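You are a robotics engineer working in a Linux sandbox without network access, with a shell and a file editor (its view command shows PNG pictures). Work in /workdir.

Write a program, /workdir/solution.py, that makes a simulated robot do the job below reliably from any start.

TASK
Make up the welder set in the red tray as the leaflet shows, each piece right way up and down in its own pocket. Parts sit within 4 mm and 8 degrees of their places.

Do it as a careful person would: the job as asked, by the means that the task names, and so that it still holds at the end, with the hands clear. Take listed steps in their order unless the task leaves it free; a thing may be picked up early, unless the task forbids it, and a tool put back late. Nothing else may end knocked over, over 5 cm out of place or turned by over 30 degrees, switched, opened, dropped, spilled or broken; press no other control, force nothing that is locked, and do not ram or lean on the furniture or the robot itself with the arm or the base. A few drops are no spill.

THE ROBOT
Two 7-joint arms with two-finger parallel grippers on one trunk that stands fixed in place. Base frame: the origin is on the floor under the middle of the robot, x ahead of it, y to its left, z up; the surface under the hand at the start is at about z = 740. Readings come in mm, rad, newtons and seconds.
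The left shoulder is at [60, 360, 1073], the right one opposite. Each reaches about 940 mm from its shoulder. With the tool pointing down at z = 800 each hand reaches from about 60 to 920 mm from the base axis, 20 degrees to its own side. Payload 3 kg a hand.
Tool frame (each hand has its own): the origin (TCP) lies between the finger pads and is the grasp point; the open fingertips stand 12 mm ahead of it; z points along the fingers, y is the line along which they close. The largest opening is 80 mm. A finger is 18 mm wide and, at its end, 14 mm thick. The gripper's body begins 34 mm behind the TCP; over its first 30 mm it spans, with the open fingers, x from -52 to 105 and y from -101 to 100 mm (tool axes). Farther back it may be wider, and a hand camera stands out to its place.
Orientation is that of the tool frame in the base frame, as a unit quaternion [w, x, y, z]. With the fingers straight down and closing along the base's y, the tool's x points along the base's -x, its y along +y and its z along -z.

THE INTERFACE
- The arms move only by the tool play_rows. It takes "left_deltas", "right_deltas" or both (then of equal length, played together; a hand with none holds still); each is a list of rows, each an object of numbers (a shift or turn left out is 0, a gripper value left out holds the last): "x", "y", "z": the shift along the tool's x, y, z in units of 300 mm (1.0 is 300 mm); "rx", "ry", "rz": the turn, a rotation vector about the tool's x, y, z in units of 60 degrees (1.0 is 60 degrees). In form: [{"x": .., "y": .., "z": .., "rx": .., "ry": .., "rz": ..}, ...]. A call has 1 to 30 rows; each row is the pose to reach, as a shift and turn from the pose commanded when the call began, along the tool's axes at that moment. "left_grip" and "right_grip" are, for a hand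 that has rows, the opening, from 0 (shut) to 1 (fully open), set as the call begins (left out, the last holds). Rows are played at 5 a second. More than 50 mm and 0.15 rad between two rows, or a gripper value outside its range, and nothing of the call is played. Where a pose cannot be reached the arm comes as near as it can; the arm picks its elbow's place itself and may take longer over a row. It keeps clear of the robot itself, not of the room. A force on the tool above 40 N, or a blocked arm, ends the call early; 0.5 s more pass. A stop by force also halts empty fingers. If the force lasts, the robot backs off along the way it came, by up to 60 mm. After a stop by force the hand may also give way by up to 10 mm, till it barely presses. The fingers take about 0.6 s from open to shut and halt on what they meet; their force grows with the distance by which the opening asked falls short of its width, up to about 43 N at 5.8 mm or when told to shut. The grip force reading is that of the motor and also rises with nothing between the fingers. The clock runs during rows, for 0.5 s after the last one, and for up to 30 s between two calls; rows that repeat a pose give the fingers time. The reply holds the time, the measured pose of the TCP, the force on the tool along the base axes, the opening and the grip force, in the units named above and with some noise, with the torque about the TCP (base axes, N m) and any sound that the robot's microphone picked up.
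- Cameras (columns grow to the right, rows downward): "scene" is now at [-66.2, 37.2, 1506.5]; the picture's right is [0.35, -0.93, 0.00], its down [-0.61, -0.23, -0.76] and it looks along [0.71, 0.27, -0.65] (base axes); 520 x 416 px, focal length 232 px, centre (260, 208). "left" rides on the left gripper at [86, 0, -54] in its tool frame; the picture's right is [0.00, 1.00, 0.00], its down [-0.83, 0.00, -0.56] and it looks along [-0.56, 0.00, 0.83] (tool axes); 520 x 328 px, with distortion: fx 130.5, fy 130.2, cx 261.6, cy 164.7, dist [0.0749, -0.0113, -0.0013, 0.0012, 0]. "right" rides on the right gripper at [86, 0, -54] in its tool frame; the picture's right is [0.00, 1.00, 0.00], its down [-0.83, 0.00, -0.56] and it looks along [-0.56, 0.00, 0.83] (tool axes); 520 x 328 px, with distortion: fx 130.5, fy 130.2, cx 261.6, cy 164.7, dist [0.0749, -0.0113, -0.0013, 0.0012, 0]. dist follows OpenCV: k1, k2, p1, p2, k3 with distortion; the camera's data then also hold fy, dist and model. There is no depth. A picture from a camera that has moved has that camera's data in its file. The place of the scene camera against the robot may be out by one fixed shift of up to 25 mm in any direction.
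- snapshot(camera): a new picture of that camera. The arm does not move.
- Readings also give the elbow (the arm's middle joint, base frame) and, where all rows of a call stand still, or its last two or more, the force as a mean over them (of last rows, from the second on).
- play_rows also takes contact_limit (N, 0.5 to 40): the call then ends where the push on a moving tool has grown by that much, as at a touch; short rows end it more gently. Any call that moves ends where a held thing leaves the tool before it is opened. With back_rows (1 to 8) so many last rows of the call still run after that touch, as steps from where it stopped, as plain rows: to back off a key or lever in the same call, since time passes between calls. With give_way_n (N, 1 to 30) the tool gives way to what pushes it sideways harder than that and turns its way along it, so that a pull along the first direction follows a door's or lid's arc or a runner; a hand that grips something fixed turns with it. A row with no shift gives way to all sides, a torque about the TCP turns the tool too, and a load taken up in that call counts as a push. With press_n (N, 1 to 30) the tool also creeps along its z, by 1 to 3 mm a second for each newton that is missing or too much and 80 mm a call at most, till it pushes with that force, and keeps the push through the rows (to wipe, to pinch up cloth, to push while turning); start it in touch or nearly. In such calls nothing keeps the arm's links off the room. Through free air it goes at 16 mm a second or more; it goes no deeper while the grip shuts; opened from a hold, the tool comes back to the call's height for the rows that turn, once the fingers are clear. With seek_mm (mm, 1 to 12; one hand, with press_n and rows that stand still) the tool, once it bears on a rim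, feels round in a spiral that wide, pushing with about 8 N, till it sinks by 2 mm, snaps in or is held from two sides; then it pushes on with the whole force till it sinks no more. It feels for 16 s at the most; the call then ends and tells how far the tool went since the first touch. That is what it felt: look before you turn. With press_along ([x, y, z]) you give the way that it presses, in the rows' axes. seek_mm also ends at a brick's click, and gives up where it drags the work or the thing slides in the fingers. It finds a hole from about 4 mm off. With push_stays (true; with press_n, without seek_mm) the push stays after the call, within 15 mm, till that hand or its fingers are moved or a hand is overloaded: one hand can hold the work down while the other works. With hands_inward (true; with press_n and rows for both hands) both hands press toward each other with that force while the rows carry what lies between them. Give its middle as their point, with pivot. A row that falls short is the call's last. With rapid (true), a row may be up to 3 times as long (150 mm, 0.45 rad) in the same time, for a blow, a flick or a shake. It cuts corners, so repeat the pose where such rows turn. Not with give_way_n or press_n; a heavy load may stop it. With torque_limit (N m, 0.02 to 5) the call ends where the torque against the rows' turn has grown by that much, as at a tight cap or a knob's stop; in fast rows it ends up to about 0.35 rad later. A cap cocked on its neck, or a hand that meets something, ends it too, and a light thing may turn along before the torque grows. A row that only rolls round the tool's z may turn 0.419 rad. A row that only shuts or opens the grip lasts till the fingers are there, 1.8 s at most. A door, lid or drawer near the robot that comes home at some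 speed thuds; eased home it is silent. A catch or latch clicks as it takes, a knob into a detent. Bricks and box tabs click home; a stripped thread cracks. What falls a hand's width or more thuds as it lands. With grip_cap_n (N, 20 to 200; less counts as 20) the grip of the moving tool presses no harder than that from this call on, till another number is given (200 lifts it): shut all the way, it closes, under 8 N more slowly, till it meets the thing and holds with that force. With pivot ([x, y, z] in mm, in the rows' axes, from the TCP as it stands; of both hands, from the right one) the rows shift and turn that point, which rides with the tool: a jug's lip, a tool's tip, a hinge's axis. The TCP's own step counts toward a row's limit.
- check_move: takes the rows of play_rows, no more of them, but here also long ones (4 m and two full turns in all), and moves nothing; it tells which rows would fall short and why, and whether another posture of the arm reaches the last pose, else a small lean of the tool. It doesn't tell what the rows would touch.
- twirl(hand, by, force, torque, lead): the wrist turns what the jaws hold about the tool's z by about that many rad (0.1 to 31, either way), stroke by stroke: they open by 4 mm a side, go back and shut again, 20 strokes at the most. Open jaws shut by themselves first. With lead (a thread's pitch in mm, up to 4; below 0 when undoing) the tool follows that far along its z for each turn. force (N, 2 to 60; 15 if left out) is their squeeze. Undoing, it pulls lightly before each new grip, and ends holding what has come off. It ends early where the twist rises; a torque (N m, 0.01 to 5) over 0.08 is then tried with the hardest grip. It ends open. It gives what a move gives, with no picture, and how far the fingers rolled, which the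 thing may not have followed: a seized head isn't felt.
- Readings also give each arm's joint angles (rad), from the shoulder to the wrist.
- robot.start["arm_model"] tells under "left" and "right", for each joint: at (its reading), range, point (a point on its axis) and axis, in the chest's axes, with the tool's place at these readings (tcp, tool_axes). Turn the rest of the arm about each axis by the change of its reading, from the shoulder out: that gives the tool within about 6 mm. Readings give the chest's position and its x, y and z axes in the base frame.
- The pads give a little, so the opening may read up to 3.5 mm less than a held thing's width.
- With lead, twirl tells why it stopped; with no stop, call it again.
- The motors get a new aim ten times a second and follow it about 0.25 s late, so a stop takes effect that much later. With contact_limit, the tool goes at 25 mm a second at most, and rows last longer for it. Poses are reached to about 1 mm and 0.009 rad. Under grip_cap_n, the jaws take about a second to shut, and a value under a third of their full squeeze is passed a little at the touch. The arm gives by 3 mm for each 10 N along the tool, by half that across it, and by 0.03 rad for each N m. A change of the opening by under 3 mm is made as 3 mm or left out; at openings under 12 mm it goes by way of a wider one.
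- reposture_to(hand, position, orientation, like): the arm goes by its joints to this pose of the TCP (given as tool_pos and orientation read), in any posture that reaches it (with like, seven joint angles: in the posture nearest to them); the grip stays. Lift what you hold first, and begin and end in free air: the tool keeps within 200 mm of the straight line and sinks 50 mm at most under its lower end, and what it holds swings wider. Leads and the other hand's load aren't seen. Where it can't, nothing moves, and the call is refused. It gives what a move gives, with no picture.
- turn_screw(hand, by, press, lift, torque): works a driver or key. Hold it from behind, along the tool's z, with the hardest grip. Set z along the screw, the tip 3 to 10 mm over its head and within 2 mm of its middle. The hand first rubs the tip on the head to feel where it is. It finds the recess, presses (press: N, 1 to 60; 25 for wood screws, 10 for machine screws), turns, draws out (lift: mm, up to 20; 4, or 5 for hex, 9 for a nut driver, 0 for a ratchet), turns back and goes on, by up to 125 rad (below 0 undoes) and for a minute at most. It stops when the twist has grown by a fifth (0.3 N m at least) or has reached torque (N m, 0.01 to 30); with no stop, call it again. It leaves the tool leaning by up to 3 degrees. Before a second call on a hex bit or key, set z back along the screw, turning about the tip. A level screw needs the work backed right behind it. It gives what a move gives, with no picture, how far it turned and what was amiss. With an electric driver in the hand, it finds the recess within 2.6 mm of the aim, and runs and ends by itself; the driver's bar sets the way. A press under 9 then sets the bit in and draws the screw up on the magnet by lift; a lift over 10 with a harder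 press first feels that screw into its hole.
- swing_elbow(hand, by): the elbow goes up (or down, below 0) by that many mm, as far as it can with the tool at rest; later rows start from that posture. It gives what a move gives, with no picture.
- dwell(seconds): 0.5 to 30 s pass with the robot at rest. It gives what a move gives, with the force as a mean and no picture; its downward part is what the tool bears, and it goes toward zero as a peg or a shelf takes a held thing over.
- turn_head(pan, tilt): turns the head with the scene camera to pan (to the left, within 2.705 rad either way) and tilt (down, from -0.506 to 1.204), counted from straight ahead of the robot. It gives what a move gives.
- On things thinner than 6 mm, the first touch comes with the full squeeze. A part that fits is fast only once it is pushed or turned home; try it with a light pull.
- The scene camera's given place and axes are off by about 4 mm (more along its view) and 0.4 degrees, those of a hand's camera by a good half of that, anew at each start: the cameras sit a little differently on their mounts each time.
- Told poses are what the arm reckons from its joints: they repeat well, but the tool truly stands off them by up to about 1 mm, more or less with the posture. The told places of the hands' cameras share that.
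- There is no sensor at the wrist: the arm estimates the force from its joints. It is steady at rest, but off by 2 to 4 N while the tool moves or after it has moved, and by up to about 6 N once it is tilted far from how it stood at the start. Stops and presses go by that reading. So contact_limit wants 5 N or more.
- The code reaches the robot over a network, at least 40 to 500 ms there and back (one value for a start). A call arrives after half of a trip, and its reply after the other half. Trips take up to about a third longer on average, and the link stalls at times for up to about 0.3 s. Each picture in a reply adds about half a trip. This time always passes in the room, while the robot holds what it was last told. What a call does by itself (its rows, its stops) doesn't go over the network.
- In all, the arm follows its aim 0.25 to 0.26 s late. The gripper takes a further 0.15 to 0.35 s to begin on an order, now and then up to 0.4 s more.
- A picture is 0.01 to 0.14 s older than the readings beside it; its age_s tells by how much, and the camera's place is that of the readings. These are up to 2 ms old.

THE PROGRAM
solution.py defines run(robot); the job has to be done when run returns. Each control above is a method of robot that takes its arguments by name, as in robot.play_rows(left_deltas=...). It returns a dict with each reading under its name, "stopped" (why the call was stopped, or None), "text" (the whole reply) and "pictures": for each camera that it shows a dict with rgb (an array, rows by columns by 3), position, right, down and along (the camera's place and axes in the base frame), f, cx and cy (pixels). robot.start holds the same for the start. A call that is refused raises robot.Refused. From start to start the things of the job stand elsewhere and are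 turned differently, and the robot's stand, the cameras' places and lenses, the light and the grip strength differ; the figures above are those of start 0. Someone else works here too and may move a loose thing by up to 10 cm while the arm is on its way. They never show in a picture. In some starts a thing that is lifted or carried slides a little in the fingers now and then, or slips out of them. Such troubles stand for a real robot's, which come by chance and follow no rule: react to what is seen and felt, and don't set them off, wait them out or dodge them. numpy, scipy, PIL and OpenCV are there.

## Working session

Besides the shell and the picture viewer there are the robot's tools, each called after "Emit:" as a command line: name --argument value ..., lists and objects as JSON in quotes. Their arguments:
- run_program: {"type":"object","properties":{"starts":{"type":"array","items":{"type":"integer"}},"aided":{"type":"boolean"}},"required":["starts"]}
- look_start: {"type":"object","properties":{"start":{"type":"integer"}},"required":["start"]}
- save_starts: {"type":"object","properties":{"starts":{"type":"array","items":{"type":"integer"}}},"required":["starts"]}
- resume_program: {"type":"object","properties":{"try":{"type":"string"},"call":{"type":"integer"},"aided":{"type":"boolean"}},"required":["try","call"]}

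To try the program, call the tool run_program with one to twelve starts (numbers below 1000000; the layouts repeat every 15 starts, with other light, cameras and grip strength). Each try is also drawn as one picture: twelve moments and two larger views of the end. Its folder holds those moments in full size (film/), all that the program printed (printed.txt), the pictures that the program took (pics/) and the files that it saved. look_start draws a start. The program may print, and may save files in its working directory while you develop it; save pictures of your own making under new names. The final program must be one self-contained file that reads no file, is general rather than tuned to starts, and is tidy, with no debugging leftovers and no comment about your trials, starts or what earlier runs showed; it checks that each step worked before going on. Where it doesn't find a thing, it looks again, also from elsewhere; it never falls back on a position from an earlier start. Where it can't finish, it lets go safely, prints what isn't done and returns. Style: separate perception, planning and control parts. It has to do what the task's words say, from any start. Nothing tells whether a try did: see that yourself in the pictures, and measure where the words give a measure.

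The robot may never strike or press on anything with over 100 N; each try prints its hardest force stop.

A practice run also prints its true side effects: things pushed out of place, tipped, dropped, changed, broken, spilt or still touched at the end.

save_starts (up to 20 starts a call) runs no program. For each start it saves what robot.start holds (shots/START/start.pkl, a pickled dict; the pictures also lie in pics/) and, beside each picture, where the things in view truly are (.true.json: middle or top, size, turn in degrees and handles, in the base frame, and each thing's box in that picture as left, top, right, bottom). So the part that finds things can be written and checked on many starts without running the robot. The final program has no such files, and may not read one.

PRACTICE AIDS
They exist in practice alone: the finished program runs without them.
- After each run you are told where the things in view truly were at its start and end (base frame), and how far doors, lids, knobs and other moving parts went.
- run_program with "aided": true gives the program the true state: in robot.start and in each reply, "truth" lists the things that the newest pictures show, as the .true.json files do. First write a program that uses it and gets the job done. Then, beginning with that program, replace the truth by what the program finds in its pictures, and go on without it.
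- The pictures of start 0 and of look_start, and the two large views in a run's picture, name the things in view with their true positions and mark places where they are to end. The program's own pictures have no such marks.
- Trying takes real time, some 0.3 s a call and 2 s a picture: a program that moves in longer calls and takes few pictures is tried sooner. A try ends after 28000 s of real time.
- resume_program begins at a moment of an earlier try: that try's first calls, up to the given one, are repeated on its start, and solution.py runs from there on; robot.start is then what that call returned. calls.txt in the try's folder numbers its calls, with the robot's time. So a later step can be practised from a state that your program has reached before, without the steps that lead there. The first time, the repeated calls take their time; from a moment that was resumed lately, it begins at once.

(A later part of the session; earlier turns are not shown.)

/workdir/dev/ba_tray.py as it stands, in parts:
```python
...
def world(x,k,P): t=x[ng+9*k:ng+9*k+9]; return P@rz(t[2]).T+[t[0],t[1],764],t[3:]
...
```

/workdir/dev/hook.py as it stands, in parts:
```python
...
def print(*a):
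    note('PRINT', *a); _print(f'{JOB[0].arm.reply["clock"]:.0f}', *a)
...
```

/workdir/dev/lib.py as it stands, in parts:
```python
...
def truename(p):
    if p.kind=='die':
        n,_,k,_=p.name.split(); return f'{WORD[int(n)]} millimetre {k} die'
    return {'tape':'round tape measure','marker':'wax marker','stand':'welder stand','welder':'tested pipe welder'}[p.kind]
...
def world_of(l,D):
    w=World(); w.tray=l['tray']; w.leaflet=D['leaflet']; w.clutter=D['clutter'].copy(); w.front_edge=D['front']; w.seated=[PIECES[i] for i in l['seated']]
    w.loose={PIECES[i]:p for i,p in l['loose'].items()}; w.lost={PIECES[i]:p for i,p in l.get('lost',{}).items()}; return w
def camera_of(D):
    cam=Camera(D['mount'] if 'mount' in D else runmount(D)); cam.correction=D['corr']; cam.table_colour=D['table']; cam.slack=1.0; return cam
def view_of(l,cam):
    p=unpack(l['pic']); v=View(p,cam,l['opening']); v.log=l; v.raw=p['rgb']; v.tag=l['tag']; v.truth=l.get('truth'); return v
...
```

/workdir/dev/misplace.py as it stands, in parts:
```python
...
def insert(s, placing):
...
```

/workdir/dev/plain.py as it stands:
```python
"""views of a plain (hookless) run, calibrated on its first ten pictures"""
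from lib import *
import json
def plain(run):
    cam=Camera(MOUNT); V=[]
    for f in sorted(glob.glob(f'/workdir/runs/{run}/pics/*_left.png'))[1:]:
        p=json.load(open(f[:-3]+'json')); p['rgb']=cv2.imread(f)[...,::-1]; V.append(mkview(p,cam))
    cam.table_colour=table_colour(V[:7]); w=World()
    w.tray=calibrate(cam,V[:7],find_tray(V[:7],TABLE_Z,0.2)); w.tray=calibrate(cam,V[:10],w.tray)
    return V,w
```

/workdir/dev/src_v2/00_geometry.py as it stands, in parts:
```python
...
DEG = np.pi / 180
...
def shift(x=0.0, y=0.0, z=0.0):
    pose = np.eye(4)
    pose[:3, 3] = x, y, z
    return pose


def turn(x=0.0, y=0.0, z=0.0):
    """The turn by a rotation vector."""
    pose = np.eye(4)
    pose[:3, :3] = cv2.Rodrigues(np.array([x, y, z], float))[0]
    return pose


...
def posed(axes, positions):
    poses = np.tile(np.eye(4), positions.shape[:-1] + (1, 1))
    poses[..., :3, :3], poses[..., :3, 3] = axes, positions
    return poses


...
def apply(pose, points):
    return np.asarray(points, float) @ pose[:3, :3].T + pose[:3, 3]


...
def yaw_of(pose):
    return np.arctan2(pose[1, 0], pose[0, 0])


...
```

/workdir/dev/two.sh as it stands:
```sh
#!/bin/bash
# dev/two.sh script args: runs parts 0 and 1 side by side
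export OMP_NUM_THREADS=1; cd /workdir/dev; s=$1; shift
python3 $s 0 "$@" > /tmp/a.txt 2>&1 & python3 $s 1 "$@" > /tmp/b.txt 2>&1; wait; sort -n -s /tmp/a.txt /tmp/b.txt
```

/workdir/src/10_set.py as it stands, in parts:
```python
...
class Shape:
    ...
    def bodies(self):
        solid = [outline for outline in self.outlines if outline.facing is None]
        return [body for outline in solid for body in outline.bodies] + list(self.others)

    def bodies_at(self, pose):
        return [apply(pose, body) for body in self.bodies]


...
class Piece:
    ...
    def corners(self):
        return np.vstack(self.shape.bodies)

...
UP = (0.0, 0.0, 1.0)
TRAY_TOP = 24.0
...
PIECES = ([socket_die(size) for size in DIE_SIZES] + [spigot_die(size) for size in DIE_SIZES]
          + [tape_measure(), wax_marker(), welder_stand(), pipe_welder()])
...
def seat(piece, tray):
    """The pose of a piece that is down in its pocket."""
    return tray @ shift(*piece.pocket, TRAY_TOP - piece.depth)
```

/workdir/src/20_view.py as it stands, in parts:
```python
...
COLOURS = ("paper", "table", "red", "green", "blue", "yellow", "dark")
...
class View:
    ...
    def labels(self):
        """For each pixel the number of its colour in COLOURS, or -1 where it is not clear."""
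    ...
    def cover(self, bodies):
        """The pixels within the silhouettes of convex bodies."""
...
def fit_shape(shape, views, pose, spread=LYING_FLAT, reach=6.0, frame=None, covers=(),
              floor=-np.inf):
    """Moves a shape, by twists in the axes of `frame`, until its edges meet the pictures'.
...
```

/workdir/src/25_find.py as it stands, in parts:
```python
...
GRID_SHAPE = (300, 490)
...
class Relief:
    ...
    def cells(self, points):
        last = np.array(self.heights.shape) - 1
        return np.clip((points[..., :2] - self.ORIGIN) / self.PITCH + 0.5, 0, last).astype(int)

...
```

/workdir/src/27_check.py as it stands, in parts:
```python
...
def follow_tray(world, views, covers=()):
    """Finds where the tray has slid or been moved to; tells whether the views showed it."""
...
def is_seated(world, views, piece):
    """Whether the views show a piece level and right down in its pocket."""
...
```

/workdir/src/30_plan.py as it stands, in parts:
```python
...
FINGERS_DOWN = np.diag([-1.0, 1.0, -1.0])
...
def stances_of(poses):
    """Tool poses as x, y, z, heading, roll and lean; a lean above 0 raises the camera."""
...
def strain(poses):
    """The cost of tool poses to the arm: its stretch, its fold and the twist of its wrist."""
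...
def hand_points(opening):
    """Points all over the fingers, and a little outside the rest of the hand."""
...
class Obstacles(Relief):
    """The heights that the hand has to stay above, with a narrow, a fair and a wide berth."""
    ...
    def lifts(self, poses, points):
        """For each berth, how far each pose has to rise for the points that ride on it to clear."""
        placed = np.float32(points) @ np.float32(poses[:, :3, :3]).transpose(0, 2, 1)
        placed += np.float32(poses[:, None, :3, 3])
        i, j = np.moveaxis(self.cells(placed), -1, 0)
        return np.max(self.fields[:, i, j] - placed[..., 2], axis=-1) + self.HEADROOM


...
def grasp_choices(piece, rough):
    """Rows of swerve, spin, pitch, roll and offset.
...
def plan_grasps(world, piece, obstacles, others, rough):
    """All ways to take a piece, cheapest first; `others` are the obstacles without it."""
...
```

```bash
cd /workdir; grep -h -E "PROBE|SLIDE" runs/018_start*/trace.txt | cut -c1-120; cat dev/story.sh; grep -E "=====|PRINT|PLAN|SEARCH|FOUND" runs/018_start38/trace.txt | cut -c1-170 | sed -n 15,80p
```

```text
  633.6 PROBE wax marker 0 z 4.4 drop 3.2 M [-19.5  16.9   0.1]
  635.9 PROBE wax marker 0 z 3.0 drop 3.2 M [-9.3 13.2  8.1]
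  640.5 PROBE wax marker 2 z 6.0 drop 3.2 M [-20.4 -17.3   8.2]
  642.6 PROBE wax marker 2 z 5.8 drop 3.2 M [-19.8  -2.8  11.2]
  647.1 PROBE wax marker -2 z 6.2 drop 3.2 M [-5.8 -9.6  6.1]
  649.6 PROBE wax marker -2 z 2.9 drop 3.2 M [ -7.4 -12.    6.1]
  713.3 PROBE welder stand 0 z 11.0 drop 10.5 M [ -0.3 -12.3  11. ]
  715.5 PROBE welder stand 0 z 11.2 drop 10.5 M [ 0.8 -8.   4. ]
  720.0 PROBE welder stand 2 z 14.1 drop 10.5 M [-14.8   1.7   2.9]
  722.2 PROBE welder stand 2 z 13.9 drop 10.5 M [-3.5 -2.9  2. ]
  726.6 PROBE welder stand -2 z 14.8 drop 10.5 M [-12.3   4.3   3. ]
  728.9 PROBE welder stand -2 z 13.9 drop 10.5 M [-10.4   4.8  -4.9]
  543.2 SLIDE [-0.  0.  4.  0.  0.  0.]
  596.9 SLIDE [0. 0. 0. 0. 4. 0.]
  605.4 PROBE wax marker 0 z 3.3 drop 4.0 M [ 11.2 -19.5  -5.8]
  610.7 PROBE wax marker 2 z 6.4 drop 4.0 M [-18.2   6.2 -13.8]
  612.0 PROBE wax marker 2 z 3.0 drop 4.0 M [-34.5  -3.8  -1.8]
  617.5 PROBE wax marker -2 z 3.7 drop 4.0 M [-27.1 -25.7 -12. ]
  617.5 SLIDE [ 0.  0.  0.  0. -2.  0.]
  711.5 SLIDE [-0. -0.  2.  0.  0.  0.]
  719.3 PROBE welder stand 0 z 12.2 drop 8.8 M [-19.9 -25.9   3. ]
  721.5 PROBE welder stand 0 z 12.1 drop 8.8 M [-13.5 -30.1   1.1]
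  726.9 PROBE welder stand 2 z 12.4 drop 8.8 M [ -8.2 -16.6 -18.1]
  729.4 PROBE welder stand 2 z 12.2 drop 8.8 M [-25.2  -9.4 -17.1]
  734.7 PROBE welder stand -2 z 13.6 drop 8.8 M [  7.3   6.9 -17. ]
  737.1 PROBE welder stand -2 z 12.0 drop 8.8 M [  2.1  -5.4 -10. ]
  573.4 PROBE wax marker 0 z 2.1 drop 3.5 M [  1.8  23.7 -12. ]
  578.8 PROBE wax marker 2 z 3.0 drop 3.5 M [ 9.8 19.  -3. ]
  578.8 SLIDE [0. 0. 0. 0. 4. 0.]
  631.4 PROBE welder stand 0 z 12.9 drop 10.1 M [19.7 14.7 -6. ]
  633.7 PROBE welder stand 0 z 12.9 drop 10.1 M [ 13.4  15.6 -14. ]
  638.5 PROBE welder stand 2 z 14.3 drop 10.1 M [ 8.9 35.1  5.3]
  640.8 PROBE welder stand 2 z 13.9 drop 10.1 M [31.7 45.2  1.2]
  645.7 PROBE welder stand -2 z 13.8 drop 10.1 M [  9.8  12.9 -14.1]
  648.0 PROBE welder stand -2 z 13.8 drop 10.1 M [ 6.2 28.5 -2.9]
  952.7 SLIDE [-0. -0.  6.  0.  0.  0.]
  962.0 PROBE welder stand 0 z -0.3 drop -0.5 M [23.  17.5 -9.9]
  964.7 PROBE welder stand 0 z -0.3 drop -0.5 M [22.  17.4 -9.9]
  970.8 PROBE welder stand 2 z 11.6 drop -0.5 M [ 14.2  14.9 -12.9]
  973.6 PROBE welder stand 2 z 7.4 drop -0.5 M [-1.8 11.9 -3.9]
  973.6 SLIDE [ 0. -0.  1.  0.  6.  0.]
  610.9 PROBE wax marker 0 z 4.6 drop 2.7 M [-12.5   5.4  -8. ]
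  613.4 PROBE wax marker 0 z 4.3 drop 2.7 M [-1.5 10.9 -3. ]
  618.5 PROBE wax marker 2 z 5.4 drop 2.7 M [10.6 11.6 -3.2]
  620.9 PROBE wax marker 2 z 5.0 drop 2.7 M [11.8 29.3  2.9]
  625.1 PROBE wax marker -2 z 1.3 drop 2.7 M [-9.5 23.5 -6. ]
  696.3 PROBE welder stand 0 z 12.3 drop 11.1 M [ 19.7 -13.9   0.9]
  698.8 PROBE welder stand 0 z 10.0 drop 11.1 M [  5.4 -10.   -0. ]
  703.9 PROBE welder stand 2 z 13.4 drop 11.1 M [-4.5 -7.2  3. ]
  706.1 PROBE welder stand 2 z 13.5 drop 11.1 M [23.8 -9.8 -6.1]
  711.1 PROBE welder stand -2 z 14.0 drop 11.1 M [-7.9 12.5 -9.1]
  713.7 PROBE welder stand -2 z 10.9 drop 11.1 M [ 1.1 -4.9 -5. ]
#!/bin/bash
# dev/story.sh RUN FROM TO: only the decisions and the truth of the current piece
awk -v a=$2 -v b=$3 '$1+0>=a && $1+0<=b' /workdir/runs/$1/trace.txt | grep -E "INJECT|PRINT|PLAN|SEARCH|FOUND|SETDOWN|SLIDE|=====|INSERT|look .*(take|set_down|insert )|TRUE" | sed -e 's/put_in\///' -e 's/array//g' -e 's/  */ /g' -e "s/, 'in tool.*//" -e 's/ millimetre//g' -e 's/\.0\b//g' | cut -c1-${4:-200}
  323.3 PLAN 20 mm spigot die 0.0 True [704.7  13.6 764.6 -57.8   0.    0. ] open 42
  377.6 ===== 25 mm spigot die
  377.6 PLAN 25 mm spigot die 4.2 True [ 851.6  112.   764.6 -169.6    0.    20. ] open 47
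  431.1 ===== 32 mm spigot die
  431.1 PLAN 32 mm spigot die 0.0 True [645.8 147.7 764.6 -26.1   0.    0. ] open 54
  481.4 ===== 40 mm spigot die
  481.4 PLAN 40 mm spigot die 0.0 True [783.4 157.  764.6  -1.6   0.    0. ] open 62
  498.2 PRINT 40 mm spigot die: it slipped out of the fingers.
  498.2 SEARCH 40 mm spigot die [784.4 156.9 782.9]
  515.9 FOUND {}
  515.9 ===== tape measure
  515.9 PLAN tape measure 0.0 True [347.1 602.3 761.9  86.5   0.    0. ] open 74
  578.6 ===== wax marker
  578.6 PRINT wax marker: there is no way to take it.
  578.6 SEARCH wax marker [865.6 723.8 738.9]
  597.6 FOUND {'wax marker': (array([865.7, 723.9, 738.9]), 0)}
  597.6 PLAN wax marker 15.9 False [831.6 722.9 758.4 -11.4  -0.  -30. ] open 44
  620.5 PRINT wax marker: it slipped out of the fingers.
  620.5 SEARCH wax marker [867.2 716.1 782.7]
  644.5 FOUND {'wax marker': (array([867.9, 722.5, 738.9]), 0)}
  644.5 PRINT wax marker: there is no way to take it.
  644.5 SEARCH wax marker [867.9 722.5 738.9]
  662.5 FOUND {'wax marker': (array([868. , 722.5, 738.9]), 0)}
  662.5 PRINT wax marker: there is no way to take it.
  662.5 SEARCH wax marker [868.  722.5 738.9]
  679.3 FOUND {'wax marker': (array([868.1, 722.7, 738.9]), 0)}
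  679.3 PRINT wax marker: there is no way to take it.
  679.3 SEARCH wax marker [868.1 722.7 738.9]
  696.0 FOUND {'wax marker': (array([868.2, 722.5, 738.9]), 0)}
  696.0 PRINT wax marker: there is no way to take it.
  696.0 SEARCH wax marker [868.2 722.5 738.9]
  712.6 FOUND {'wax marker': (array([867.8, 722.6, 738.9]), 0)}
  712.6 PRINT wax marker: there is no way to take it.
  712.6 SEARCH wax marker [867.8 722.6 738.9]
  729.3 FOUND {'wax marker': (array([867.5, 722.4, 738.9]), 0)}
  729.3 PRINT wax marker: there is no way to take it.
  729.3 SEARCH wax marker [867.5 722.4 738.9]
  745.9 FOUND {'wax marker': (array([867.9, 722.7, 738.9]), 0)}
  745.9 PRINT wax marker: there is no way to take it.
  745.9 SEARCH wax marker [867.9 722.7 738.9]
  762.4 FOUND {'wax marker': (array([867.8, 722.8, 738.9]), 0)}
  762.4 PRINT wax marker: there is no way to take it.
  762.4 SEARCH wax marker [867.8 722.8 738.9]
  779.1 FOUND {'wax marker': (array([867.8, 722.5, 738.9]), 0)}
  779.1 PRINT wax marker: there is no way to take it.
  779.1 SEARCH wax marker [867.8 722.5 738.9]
  795.9 FOUND {'wax marker': (array([867.8, 722.6, 738.9]), 0)}
  795.9 PRINT wax marker: there is no way to take it.
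  795.9 SEARCH wax marker [867.8 722.6 738.9]
  812.8 FOUND {'wax marker': (array([868. , 722.3, 738.9]), 0)}
  812.8 PRINT wax marker: there is no way to take it.
  812.8 SEARCH wax marker [868.  722.3 738.9]
  829.6 FOUND {'wax marker': (array([868. , 722.5, 738.9]), 0)}
  829.6 PRINT wax marker: there is no way to take it.
  829.6 SEARCH wax marker [868.  722.5 738.9]
  846.5 FOUND {'wax marker': (array([868.1, 722.6, 738.9]), 0)}
  846.5 PRINT wax marker: there is no way to take it.
  846.5 SEARCH wax marker [868.1 722.6 738.9]
  863.5 FOUND {'wax marker': (array([868. , 722.6, 738.9]), 0)}
  863.5 PRINT wax marker: there is no way to take it.
  863.5 ===== welder stand
  863.5 SEARCH wax marker [868.  722.6 738.9]
  880.3 FOUND {'wax marker': (array([868.1, 722.7, 738.9]), 0)}
  880.3 PLAN welder stand 0.0 True [629.  866.6 765.9   0.9   0.    0. ] open 62
  904.2 PRINT welder stand: it slipped out of the fingers.
  904.2 SEARCH welder stand [625.9 815.8 810.5]
```

```bash
cd /workdir
grep -h TRUE runs/018_start*/trace.txt | awk '{$1="";print}' | grep -E "marker|stand|welder" | cut -c1-100
cat > dev/e9.py <<'E'
from lib import *
D=pickle.load(open('/workdir/runs/018_start38/log.pkl','rb')); L=D['log']
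l=[l for l in L if l['clock']<578.6][-1]; w=world_of(l,D); p=PIECES[9]; print(w.loose[p][:3,3],yaw_of(w.loose[p])/DEG,w.leaflet[:3,3],yaw_of(w.leaflet)/DEG, w.table)
ob=Obstacles(w); ot=Obstacles(w,p)
for rough in (0,1):
    G=plan_grasps(w,p,ob,ot,rough); print(len(G))
    for g in G[:6]: print(round(g.cost,1),stances_of(g.tool)/(1,1,1,DEG,DEG,DEG),g.opening)
pose=w.loose[p]; ch=grasp_choices(p,True)
axes=Rotation.from_rotvec(ch[:,:1]*UP).as_matrix()@pose[:3,:3]@Rotation.from_euler('ZYX',ch[:,1:4]).as_matrix()@FINGERS_DOWN
piv=apply(pose,p.grip+ch[:,4:]*(0,1,0)); T=posed(axes,piv+(p.bite-12)*axes[:,:,2]); s=strain(T); ok=np.flatnonzero((s<1000)&(axes[:,2,2]<-np.cos(56*DEG))&(ch[:,3]==0))
lf=ob.lifts(T[ok],hand_points(44))[0]
for i in np.argsort(lf)[:14]: print((ch[ok[i]]/(DEG,DEG,DEG,DEG,1)).round(),stances_of(T[ok[i]])[3:]/DEG,round(s[ok[i]],1),round(lf[i],1))
im=np.clip((ob.fields[0]-w.table)*2,0,255).astype(np.uint8)[::-1,::-1]; cv2.imwrite('/workdir/v/m1.png',cv2.applyColorMap(im,cv2.COLORMAP_TURBO))
E
cd dev; python3 e9.py
```

```text
 TRUE wax marker [ 0.5 -2.1] [327.0, 525.0, 766.0] 27
 TRUE welder stand [-0.8 3.4] [360.0, 536.0, 776.0] 9
 TRUE pipe welder [-0. -3.] [496.0, 443.0, 784.0] 9
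 TRUE wax marker [ 3.4 -0.6] [519.0, 222.0, 769.0] 4
 TRUE welder stand [ 2.2 -0.4] [523.0, 259.0, 776.0] 9
 TRUE pipe welder [-1.9 2.3] [664.0, 348.0, 789.0] 14
 TRUE wax marker [-0.6 3.4] [381.0, 449.0, 769.0] 4
 TRUE welder stand [ 0.6 -3.4] [418.0, 449.0, 783.0] 0
 TRUE pipe welder [2. 0.1] [551.0, 350.0, 786.0] 8
 TRUE welder stand [0. 0.] [598.0, 309.0, 776.0] 9
 TRUE pipe welder [-4.4 2.4] [716.0, 428.0, 788.0] 16
 TRUE wax marker [-1.9 -0.5] [325.0, 524.0, 768.0] 4
 TRUE welder stand [-2.7 3. ] [359.0, 537.0, 783.0] 0
 TRUE pipe welder [-4.8 -1.3] [493.0, 444.0, 785.0] 9
[865.55 723.84 738.88] 92.15268385368857 [923.89 419.91 739.7 ] -90.01896185084395 738.8774555566642
0
0
[-15. 270. -35.   0.  30.] [-12.85   0.   -35.  ] 2.6 12.9
[15. 90. 35.  0. 30.] [-162.85   -0.     35.  ] 3.1 16.7
[15. 90. 30.  0. 30.] [-162.85   -0.     30.  ] 3.8 18.1
[-15. 270. -40.   0.  30.] [-12.85  -0.   -40.  ] 1.6 23.5
[15. 90. 40.  0. 30.] [-162.85    0.     40.  ] 3.1 23.6
[15. 90. 25.  0. 30.] [-162.85    0.     25.  ] 5.3 26.3
[15. 90. 45.  0. 15.] [-162.85   -0.     45.  ] 5.3 27.0
[ 15. 270. -25.   0.  30.] [ 17.15  -0.   -25.  ] 2.6 28.0
[  0. 270. -25.   0.  30.] [  2.15  -0.   -25.  ] 3.6 28.6
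[15. 90. 45.  0. 30.] [-162.85    0.     45.  ] 4.3 29.7
[15. 90. 40.  0. 15.] [-162.85    0.     40.  ] 4.3 31.5
[-15. 270. -45.   0.  30.] [-12.85   0.   -45.  ] 1.1 33.9
[-15. 270. -45.   0.  15.] [-12.85   0.   -45.  ] 3.4 33.9
[ 15. 270. -30.   0.  30.] [ 17.15  -0.   -30.  ] 1.1 38.8
```

View /workdir/v/m1.png

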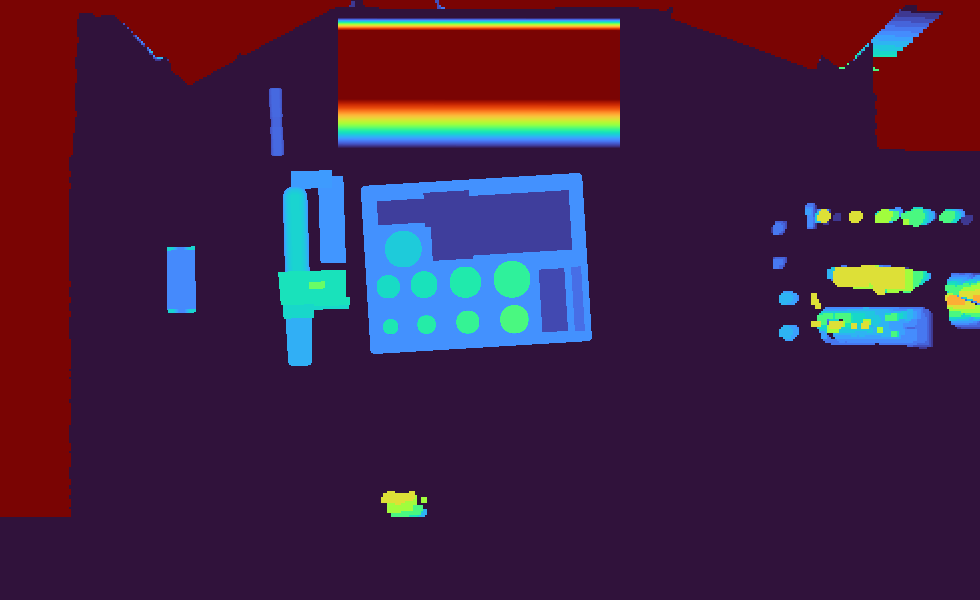

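```bash
cd /workdir; cat > dev/e9.py <<'E'
from lib import *
D=pickle.load(open('/workdir/runs/018_start38/log.pkl','rb')); L=D['log']
for clock in (578.6,700):
  l=[l for l in L if l['clock']<clock][-1]; w=world_of(l,D); p=PIECES[9]
  if p not in w.loose: w.loose[p]=[l for l in L if l['clock']>880 and 9 in l['loose']][0]['loose'][9]
  ob=Obstacles(w); pose=w.loose[p]
  ch=np.array(list(product(np.arange(-52.5,53,7.5),(90,270),np.arange(-55,56,2.5),(0,8,-8,16,-16),(-40,-30,30,40))))*(DEG,DEG,DEG,DEG,1)
  axes=Rotation.from_rotvec(ch[:,:1]*UP).as_matrix()@pose[:3,:3]@Rotation.from_euler('ZYX',ch[:,1:4]).as_matrix()@FINGERS_DOWN
  piv=apply(pose,p.grip+ch[:,4:]*(0,1,0)); T=posed(axes,piv+(p.bite-12)*axes[:,:,2]); s=strain(T); ok=np.flatnonzero((s<1000)&(axes[:,2,2]<-np.cos(56*DEG)))
  P=hand_points(44); lf=ob.lifts(T[ok],P)[0]; seen=set()
  for i in np.argsort(lf):
    key=(ch[ok[i],1],ch[ok[i],4],ch[ok[i],0])
    if key in seen: continue
    seen.add(key)
    q=apply(T[ok[i]],P); a,b=ob.cells(q).T; k=np.argmax(ob.fields[0][a,b]-q[:,2])
    print((ch[ok[i]]/(DEG,DEG,DEG,DEG,1)).round(),(stances_of(T[ok[i]])[3:]/DEG).round(),round(s[ok[i]],1),round(lf[i],1),P[k].round(),q[k].round())
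    if len(seen)>11: break
  del w.loose[PIECES[11]]; G=plan_grasps(w,p,Obstacles(w),Obstacles(w,p),True); print('no welder',len(G),[(round(g.cost,1),(stances_of(g.tool)[3:]/DEG).round()) for g in G[:3]])
E
cd dev; python3 e9.py; grep -A1 -E "PLAN wax" ../runs/013_start8/trace.txt | cut -c1-150
```

```text
[ -7. 270. -22.   0.  40.] [ -5.   0. -22.] 3.6 -0.6 [10. 22. 12.] [820. 745. 742.]
[-15. 270. -25.   0.  40.] [-13.   0. -25.] 3.7 -0.3 [10. 22. 12.] [824. 745. 742.]
[ -7. 270. -28.   0.  30.] [ -5.   0. -27.] 3.5 -0.0 [10. 22. 12.] [831. 745. 741.]
[ 7. 90. 20.  0. 40.] [-170.    0.   20.] 7.3 1.6 [-57.  21. -40.] [760. 690. 775.]
[-22. 270. -30.   0.  40.] [-20.   0. -30.] 3.7 2.2 [112. -17. -45.] [704. 749. 739.]
[ 7. 90. 25.  0. 30.] [-170.    0.   25.] 6.9 2.9 [ 25. 105. -31.] [859. 620. 795.]
[22. 90. 20.  8. 40.] [-157.    8.   20.] 5.1 3.7 [-10. -36.  12.] [805. 752. 738.]
[52. 90. 18.  8. 40.] [-127.    8.   18.] 3.3 3.9 [10. 22. 12.] [849. 717. 751.]
[-15. 270. -22.   8.  30.] [-11.   8. -23.] 3.7 4.0 [ 10. -36.  12.] [822. 690. 737.]
[30. 90. 20.  8. 40.] [-149.    8.   20.] 3.8 4.0 [  0. 105. -31.] [862. 629. 799.]
[15. 90. 25.  8. 30.] [-165.    7.   25.] 6.5 4.2 [-10. -36.  12.] [820. 755. 737.]
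[-30. 270. -22.   8.  40.] [-26.   8. -23.] 3.3 4.4 [  25. -105.  -31.] [746. 641. 762.]
no welder 6 [(np.float64(12.2), array([  2.,   0., -30.])), (np.float64(12.3), array([  2.,  -0., -25.])), (np.float64(15.2), array([  2.,   0., -30.]))]
[  0. 270. -28.   0.  40.] [ -8.  -0. -27.] 3.2 -0.0 [10. 22. 12.] [825. 751. 741.]
[ -7. 270. -30.   0.  40.] [-16.  -0. -30.] 3.8 2.2 [112. -17. -45.] [705. 745. 739.]
[38. 90. 20.  8. 40.] [-152.    8.   20.] 5.4 3.7 [-10. -36.  12.] [806. 756. 738.]
[45. 90. 20.  8. 40.] [-145.    8.   20.] 4.3 3.7 [-10. -36.  12.] [803. 753. 738.]
[30. 90. 22.  8. 40.] [-160.    8.   23.] 5.7 4.0 [-10. -36.  12.] [810. 759. 737.]
[  0. 270. -25.   8.  30.] [ -6.   7. -25.] 3.4 4.2 [ 10. -36.  12.] [828. 693. 737.]
[30. 90. 28.  8. 30.] [-160.    7.   28.] 5.2 4.4 [-10. -36.  12.] [821. 758. 737.]
[22. 90. 28.  8. 30.] [-168.    7.   28.] 7.2 4.4 [-10. -36.  12.] [825. 760. 737.]
[-15. 270. -22.   8.  40.] [-22.   8. -23.] 3.9 4.4 [  25. -105.  -31.] [756. 640. 762.]
[  7. 270. -30.  -8.  40.] [ -3.  -7. -30.] 3.7 4.7 [112.  17. -45.] [706. 754. 737.]
[22. 90. 25.  8. 40.] [-167.    7.   25.] 6.6 5.9 [-57.  21. -40.] [761. 697. 771.]
[ -7. 270. -28.   8.  30.] [-14.   7. -28.] 3.3 7.3 [  25. -105.  -31.] [777. 631. 759.]
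no welder 2 [(np.float64(16.5), array([  7.,   0., -30.])), (np.float64(17.5), array([  7.,   0., -30.]))]
  418.6 PLAN wax marker 16.0+8.8 False [831.2 723.1 759.3 -12.7  -0.  -30. ] drop 0.0 open 44
  418.6     play_rows 2 {'left_grip': 0.55} [673.7 534.1 814.1] [18.6  0.1 -0. ] F [-0.4, 0.1, -2.6] o 44.0 elb [ 297.  452. 1278.] 
--
  447.8 PLAN wax marker 0.0+3.1 True [482.2 807.9 758.2 -16.3   0.    0. ] drop 4.0 open 38
  447.8     play_rows 2 {'left_grip': 0.475} [446.9 818.7 793.3] [-15.    0.3 -29.8] F [-1.4, 3.4, -4.2] o 37.8 elb [ 190.  567. 1289.] 
```

```bash
cd /workdir; cat dev/ed.py; cat > dev/seatcases.py <<'E'
"""seatcases(): dict(name, piece, world(), sets={label: views}, rise) from misplace runs and normal runs"""
from lib import *
SEATZ=dict(zip(PIECES,(766,767,768,770,769,770,771,773,765,765,769,776)))
def seatcases(part=None):
    k=-1
    for d in sorted(glob.glob('/workdir/runs/018_start*')+[x for x in glob.glob('/workdir/runs/01[234]_start*') if os.path.exists(x+'/log.pkl')]):
        k+=1
        if part is not None and k%2!=part: continue
        D=pickle.load(open(d+'/log.pkl','rb')); L=D['log']; cam=camera_of(D); name=d.split('/')[-1].replace('_start',':')
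        D.setdefault('front',215); D.setdefault('clutter',np.zeros(GRID_SHAPE,np.float32))
        def truth(ls,p):
            t=[t for l in ls for t in l['truth'] if t['name']==truename(p)]
            return t[-1] if t else None
        def case(label,p,ls,t):
            w=world_of(ls[0],D); w.loose.pop(p,None); off=np.linalg.norm(seat(p,w.tray)[:2,3]-t['centre'][:2]); rise=t['centre'][2]-SEATZ[p]
            return dict(name=name,label=label,piece=p,world=w,views=[view_of(l,cam) for l in ls],rise=rise,tilt=t['tilt'],empty=off>30,good=off<4 and rise<2)
        for n,l in enumerate(L):
            if l['tag'].endswith('/insert') and l['held'] is None:
                p=PIECES[l['piece']]; more=n+1<len(L) and L[n+1]['tag'].endswith('across'); t=truth(L[n:n+1+4*more],p)
                if not t: continue
                yield case('A',p,L[n:n+1],t)
                if more: yield case('AB',p,L[n:n+2],t); yield case('C',p,L[n+2:n+5],t)
        ins=[l for l in L if 'inspect' in l['tag']]
        for p in PIECES:
            t=truth(ins,p)
            if t and len(ins)>=3: yield case('I',p,ins[:3],t)
            if t and len(ins)==9: yield case('II',p,ins[3:],t)
E
cat > dev/t_seat2.py <<'E'
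from seatcases import *
out=[]
def ways(piece):
    pts=piece.corners[piece.corners[:,2]<3]
    yield np.eye(4); yield shift(z=piece.depth)
    for axis in ((1,0),(-1,0),(0,1),(0,-1)):
        half=abs(pts[:,:2]@axis[::-1]).max(); a=np.arctan(piece.depth/(2*half))
        if a<25*DEG: yield shift(z=piece.depth/2)@turn(*np.multiply(axis,a))
for c in seatcases(int(sys.argv[1])):
    w,p,V=c['world'],c['piece'],c['views']; pose=seat(p,w.tray); follow_tray(w,V,p.shape.bodies_at(pose)); pose=seat(p,w.tray); cov=w.bodies(p)
    F=[fit_shape(p.shape,V,pose@way,np.array([0.3,0.3,3,0.03,0.03,0.003]),3.0,covers=cov,floor=w.table+TRAY_TOP+1) for way in ways(p)]
    R=[]
    for f in F:
        e=apply(f.pose,p.corners)-apply(pose,p.corners); R.append((f.score,f.count,e[:,2].mean(),e[:,2].max(),np.hypot(*e.mean(0)[:2])))
    sh=[]
    for v in V:
        m=v.cover([np.vstack([b[b[:,2]>w.table+TRAY_TOP],b[b[:,2]<=w.table+TRAY_TOP]*(1,1,0)+(0,0,w.table+TRAY_TOP)]) for b in [apply(pose,b) for b in p.shape.outlines[0].bodies]])
        m=ndimage.binary_erosion(m)&v.clear&~v.cover(cov); sh.append(((v.labels[m]==COLOURS.index(p.shape.outlines[0].colour)).sum(),m.sum()))
    out.append(dict({k:c[k] for k in ('name','label','rise','tilt','empty','good')},piece=PIECES.index(p),R=np.array(R),fill=np.array(sh),old=is_seated(w,V,p)))
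pickle.dump(out,open(f'/tmp/seat{sys.argv[1]}.pkl','wb'))
E
cat > dev/t_seat2b.py <<'E'
from lib import *
import collections
O=sum([pickle.load(open(f'/tmp/seat{i}.pkl','rb')) for i in (0,1)],[]); S=collections.defaultdict(list)
for o in O:
    p=PIECES[o['piece']]; R=o['R']; down=(R[:,3]<max(4,.4*p.depth))&(R[:,2]<3)&(R[:,2]>-4.5)&(R[:,4]<3)
    o['sd']=R[down,0].max(initial=0); o['su']=R[~down,0].max(initial=0); o['f']=o['fill'][:,0].sum()/max(o['fill'][:,1].sum(),1); o['n']=R[0,1]
    S[o['label'],p.kind,'good' if o['good'] else 'empty' if o['empty'] else 'bad'].append(o)
for k in sorted(S):
    a=lambda f:np.percentile([f(o) for o in S[k]],[0,50,100]).round(2)
    print(f'{k[0]:2s} {k[1]:6s} {k[2]:5s} n{len(S[k]):3d} old {sum(o["old"] for o in S[k]):3d} down',a(lambda o:o['sd']),'margin',a(lambda o:o['sd']-o['su']),'fill',a(lambda o:o['f']),'cnt',a(lambda o:o['n'])[:2])
E
time dev/two.sh t_seat2.py; cd dev; python3 t_seat2b.py
```

```text
def sub(f,a,b):
    f='/workdir/'+f; s=open(f).read(); assert s.count(a)==1,(f,s.count(a),a); open(f,'w').write(s.replace(a,b))
def between(f,a,b,new):
    """replace from the start of a up to (not including) b; b=None: to the end"""
    f='/workdir/'+f; s=open(f).read(); assert s.count(a)==1,(f,a); i=s.index(a); j=len(s) if b is None else s.index(b,i+1); open(f,'w').write(s[:i]+new+s[j:])
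A  die    good  n 48 old  48 down [0.52 0.79 0.92] margin [0.06 0.53 0.68] fill [0.84 0.9  0.96] cnt [34.  59.5]
A  marker good  n  6 old   5 down [0.52 0.64 0.77] margin [-0.04 -0.01  0.05] fill [0.88 0.93 0.96] cnt [49.  65.5]
A  stand  good  n  6 old   6 down [0.58 0.63 0.66] margin [0.12 0.26 0.31] fill [0.83 0.85 0.87] cnt [ 98. 102.]
A  tape   good  n  6 old   6 down [0.74 0.8  0.84] margin [0.13 0.21 0.43] fill [0.65 0.7  0.76] cnt [73.  75.5]
A  welder good  n  6 old   6 down [0.55 0.79 0.85] margin [0.23 0.39 0.48] fill [0.91 0.95 0.95] cnt [126.  138.5]
I  die    good  n 48 old  48 down [0.47 0.71 0.88] margin [0.21 0.44 0.65] fill [0.78 0.91 0.94] cnt [ 22.  103.5]
I  marker good  n  6 old   6 down [0.77 0.85 0.91] margin [0.35 0.41 0.72] fill [0.66 0.75 0.81] cnt [23. 24.]
I  stand  good  n  6 old   6 down [0.76 0.85 0.86] margin [0.47 0.53 0.62] fill [0.88 0.91 0.93] cnt [48.  52.5]
I  tape   good  n  6 old   6 down [0.81 0.84 0.86] margin [0.37 0.48 0.66] fill [0.73 0.73 0.75] cnt [136. 143.]
I  welder good  n  6 old   6 down [0.75 0.8  0.84] margin [0.27 0.53 0.58] fill [0.93 0.94 0.95] cnt [495.  502.5]
real	0m39.605s
user	1m15.937s
sys	0m0.827s
```

```bash
cd /workdir; ls -la runs/018_start47/; grep "  look" runs/018_start47/trace.txt | awk '{print $3,$4}' | sed -n '9,24p;120,150p' | tr '\n' ';'
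```

```text
total 11748
drwxr-xr-x  4 agent agent     4096 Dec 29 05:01 .
drwxr-xr-x 63 agent agent     4096 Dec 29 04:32 ..
-rw-r--r--  1 agent agent     9136 Jan  1  1970 calls.txt
drwxr-xr-x  2 agent agent     4096 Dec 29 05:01 film
-rw-r--r--  1 agent agent  1250046 Jan  1  1970 film.png
-rw-r--r--  1 agent agent 10567804 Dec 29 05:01 log.pkl
drwxr-xr-x  2 agent agent    12288 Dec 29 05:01 pics
-rw-r--r--  1 agent agent        0 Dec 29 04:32 printed.txt
-rw-r--r--  1 agent agent    91900 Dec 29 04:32 solution.py
-rw-r--r--  1 agent agent    71201 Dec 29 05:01 trace.txt
8 survey/look_around;9 survey/look_around;10 put_in/take/check_piece;11 put_in/search/look_around;12 put_in/search/look_around;13 put_in/search/look_around;14 put_in/take/check_piece;15 put_in/take;16 put_in/check_load;17 put_in/check_load;18 put_in;19 put_in;20 put_in/look_around;21 put_in/look_around;22 put_in/look_around;23 put_in/take/check_piece;119 put_in;120 put_in/look_around;121 put_in/look_around;122 put_in/look_around;123 put_in/take/check_piece;124 put_in/take;125 put_in/check_load;126 put_in/check_load;127 put_in;128 put_in;129 put_in/look_around;130 put_in/look_around;131 put_in/look_around;132 look_around;133 look_around;134 look_around;135 look_around;136 look_around;137 look_around;138 look_around;139 look_around;140 look_around;
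```

```bash
cd /workdir; python3 - <<'E'
import sys; sys.path.insert(0,'dev'); from ed import *
sub('dev/seatcases.py',"if l['tag'].endswith('/insert') and l['held'] is None:","if l['held'] is None and (l['tag'].endswith('/insert') or l['tag']=='put_in'==L[n+1]['tag']):")
sub('dev/seatcases.py',"L[n+1]['tag'].endswith('across')","L[n+1]['tag']=='put_in'")
sub('dev/seatcases.py',"if 'inspect' in l['tag']]","if 'inspect' in l['tag'] or l['tag']=='look_around']")
E
time dev/two.sh t_seat2.py; cd dev; python3 t_seat2b.py
```

```text
A  die    bad   n 14 old   1 down [0.   0.23 0.42] margin [-0.45 -0.11  0.16] fill [0.8  0.94 0.96] cnt [37. 55.]
A  die    good  n 73 old  73 down [0.52 0.78 0.92] margin [0.06 0.51 0.68] fill [0.83 0.9  0.97] cnt [33. 61.]
A  marker bad   n  3 old   1 down [0.   0.44 0.53] margin [-0.79 -0.08 -0.05] fill [0.81 0.92 0.92] cnt [65. 67.]
A  marker good  n  7 old   5 down [0.52 0.61 0.77] margin [-0.1  -0.03  0.05] fill [0.88 0.93 0.96] cnt [49. 72.]
A  stand  bad   n  5 old   3 down [0.   0.62 0.67] margin [-0.72 -0.06  0.19] fill [0.77 0.9  0.94] cnt [ 97. 104.]
A  stand  good  n  6 old   6 down [0.58 0.63 0.66] margin [0.12 0.26 0.31] fill [0.83 0.85 0.87] cnt [ 98. 102.]
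A  tape   bad   n  3 old   0 down [0.21 0.35 0.38] margin [-0.13 -0.1  -0.09] fill [0.66 0.73 0.75] cnt [73. 74.]
A  tape   good  n  8 old   8 down [0.74 0.8  0.84] margin [0.13 0.22 0.43] fill [0.65 0.7  0.76] cnt [73.  75.5]
A  welder bad   n  5 old   0 down [0.12 0.15 0.17] margin [-0.46 -0.23 -0.15] fill [0.86 0.92 0.93] cnt [158. 183.]
A  welder good  n  6 old   6 down [0.55 0.79 0.85] margin [0.23 0.39 0.48] fill [0.91 0.95 0.95] cnt [126.  138.5]
AB die    bad   n 14 old   0 down [0.   0.21 0.29] margin [-0.45 -0.13 -0.  ] fill [0.75 0.92 0.95] cnt [ 73.  109.5]
AB die    good  n 25 old  25 down [0.61 0.72 0.83] margin [0.32 0.45 0.59] fill [0.84 0.91 0.95] cnt [ 72. 129.]
AB marker bad   n  3 old   0 down [0. 0. 0.] margin [-0.58 -0.57 -0.53] fill [0.72 0.91 0.95] cnt [131. 147.]
AB marker good  n  1 old   1 down [0.66 0.66 0.66] margin [0.07 0.07 0.07] fill [0.91 0.91 0.91] cnt [140. 140.]
AB stand  bad   n  5 old   3 down [0.   0.48 0.52] margin [-0.47 -0.02  0.2 ] fill [0.76 0.84 0.94] cnt [155. 167.]
AB tape   bad   n  3 old   0 down [0.26 0.33 0.37] margin [-0.07 -0.05 -0.01] fill [0.68 0.77 0.78] cnt [144. 147.]
AB tape   good  n  2 old   2 down [0.75 0.77 0.79] margin [0.41 0.5  0.58] fill [0.71 0.71 0.71] cnt [148. 150.]
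AB welder bad   n  5 old   0 down [0.11 0.18 0.2 ] margin [-0.46 -0.27 -0.17] fill [0.79 0.92 0.92] cnt [350. 368.]
C  die    bad   n 14 old   1 down [0.   0.22 0.3 ] margin [-0.49 -0.19  0.03] fill [0.77 0.89 0.95] cnt [ 92. 161.]
C  die    good  n 25 old  25 down [0.52 0.74 0.83] margin [0.34 0.41 0.5 ] fill [0.86 0.9  0.95] cnt [ 93. 161.]
C  marker bad   n  3 old   0 down [0. 0. 0.] margin [-0.67 -0.59 -0.57] fill [0.87 0.87 0.91] cnt [189. 195.]
C  marker good  n  1 old   1 down [0.77 0.77 0.77] margin [0.77 0.77 0.77] fill [0.94 0.94 0.94] cnt [129. 129.]
C  stand  bad   n  5 old   2 down [0.   0.39 0.51] margin [-0.6  -0.09  0.07] fill [0.78 0.82 0.84] cnt [166. 215.]
C  tape   bad   n  3 old   0 down [0.   0.   0.34] margin [-0.58 -0.46 -0.13] fill [0.72 0.73 0.73] cnt [187. 189.]
C  tape   good  n  2 old   2 down [0.81 0.81 0.81] margin [0.63 0.72 0.81] fill [0.73 0.73 0.74] cnt [188. 188.]
C  welder bad   n  5 old   0 down [0.   0.   0.22] margin [-0.7  -0.39 -0.35] fill [0.83 0.87 0.91] cnt [490. 525.]
I  die    bad   n  9 old   2 down [0.17 0.21 0.4 ] margin [-0.31 -0.08  0.05] fill [0.62 0.87 0.95] cnt [ 22. 100.]
I  die    empty n  1 old   0 down [0.1 0.1 0.1] margin [-0.06 -0.06 -0.06] fill [0. 0. 0.] cnt [105. 105.]
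I  die    good  n 78 old  78 down [0.47 0.69 0.88] margin [0.19 0.4  0.65] fill [0.78 0.9  0.95] cnt [ 22. 107.]
I  marker bad   n  1 old   0 down [0.22 0.22 0.22] margin [-0.21 -0.21 -0.21] fill [0.55 0.55 0.55] cnt [65. 65.]
I  marker empty n  1 old   0 down [0.57 0.57 0.57] margin [0.5 0.5 0.5] fill [0. 0. 0.] cnt [20. 20.]
I  marker good  n  9 old   9 down [0.66 0.81 0.91] margin [0.24 0.39 0.72] fill [0.44 0.74 0.81] cnt [23. 29.]
I  stand  bad   n  5 old   2 down [0.07 0.35 0.59] margin [-0.4  -0.06  0.34] fill [0.7  0.85 0.9 ] cnt [62. 97.]
I  stand  good  n  6 old   6 down [0.76 0.85 0.86] margin [0.47 0.53 0.62] fill [0.88 0.91 0.93] cnt [48.  52.5]
I  tape   bad   n  3 old   0 down [0.   0.   0.35] margin [-0.64 -0.57 -0.06] fill [0.68 0.68 0.7 ] cnt [129. 136.]
I  tape   good  n  8 old   8 down [0.74 0.83 0.86] margin [0.37 0.45 0.66] fill [0.7  0.73 0.75] cnt [135. 142.]
I  welder bad   n  5 old   0 down [0.   0.16 0.28] margin [-0.64 -0.3  -0.11] fill [0.88 0.9  0.91] cnt [384. 438.]
I  welder good  n  6 old   6 down [0.75 0.8  0.84] margin [0.27 0.53 0.58] fill [0.93 0.94 0.95] cnt [495.  502.5]
II die    bad   n  9 old   0 down [0.   0.19 0.26] margin [-0.29 -0.07  0.01] fill [0.73 0.85 0.92] cnt [122. 182.]
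II die    empty n  1 old   0 down [0.09 0.09 0.09] margin [-0.11 -0.11 -0.11] fill [0.01 0.01 0.01] cnt [139. 139.]
II die    good  n 30 old  30 down [0.54 0.66 0.78] margin [0.23 0.39 0.51] fill [0.8  0.89 0.96] cnt [ 93.  178.5]
II marker bad   n  1 old   0 down [0. 0. 0.] margin [-0.57 -0.57 -0.57] fill [0.44 0.44 0.44] cnt [170. 170.]
II marker empty n  1 old   1 down [0.37 0.37 0.37] margin [0.26 0.26 0.26] fill [0. 0. 0.] cnt [42. 42.]
II marker good  n  3 old   3 down [0.63 0.64 0.65] margin [0.03 0.13 0.63] fill [0.44 0.77 0.78] cnt [132. 139.]
II stand  bad   n  5 old   2 down [0.   0.41 0.45] margin [-0.55  0.01  0.12] fill [0.65 0.81 0.82] cnt [189. 226.]
II tape   bad   n  3 old   0 down [0. 0. 0.] margin [-0.61 -0.51 -0.5 ] fill [0.53 0.59 0.7 ] cnt [189. 215.]
II tape   good  n  2 old   2 down [0.74 0.75 0.76] margin [0.41 0.47 0.53] fill [0.59 0.65 0.7 ] cnt [216. 234.]
II welder bad   n  5 old   0 down [0.   0.17 0.23] margin [-0.64 -0.17 -0.1 ] fill [0.84 0.86 0.88] cnt [612. 718.]
real	2m56.122s
user	5m2.918s
sys	0m1.051s
```

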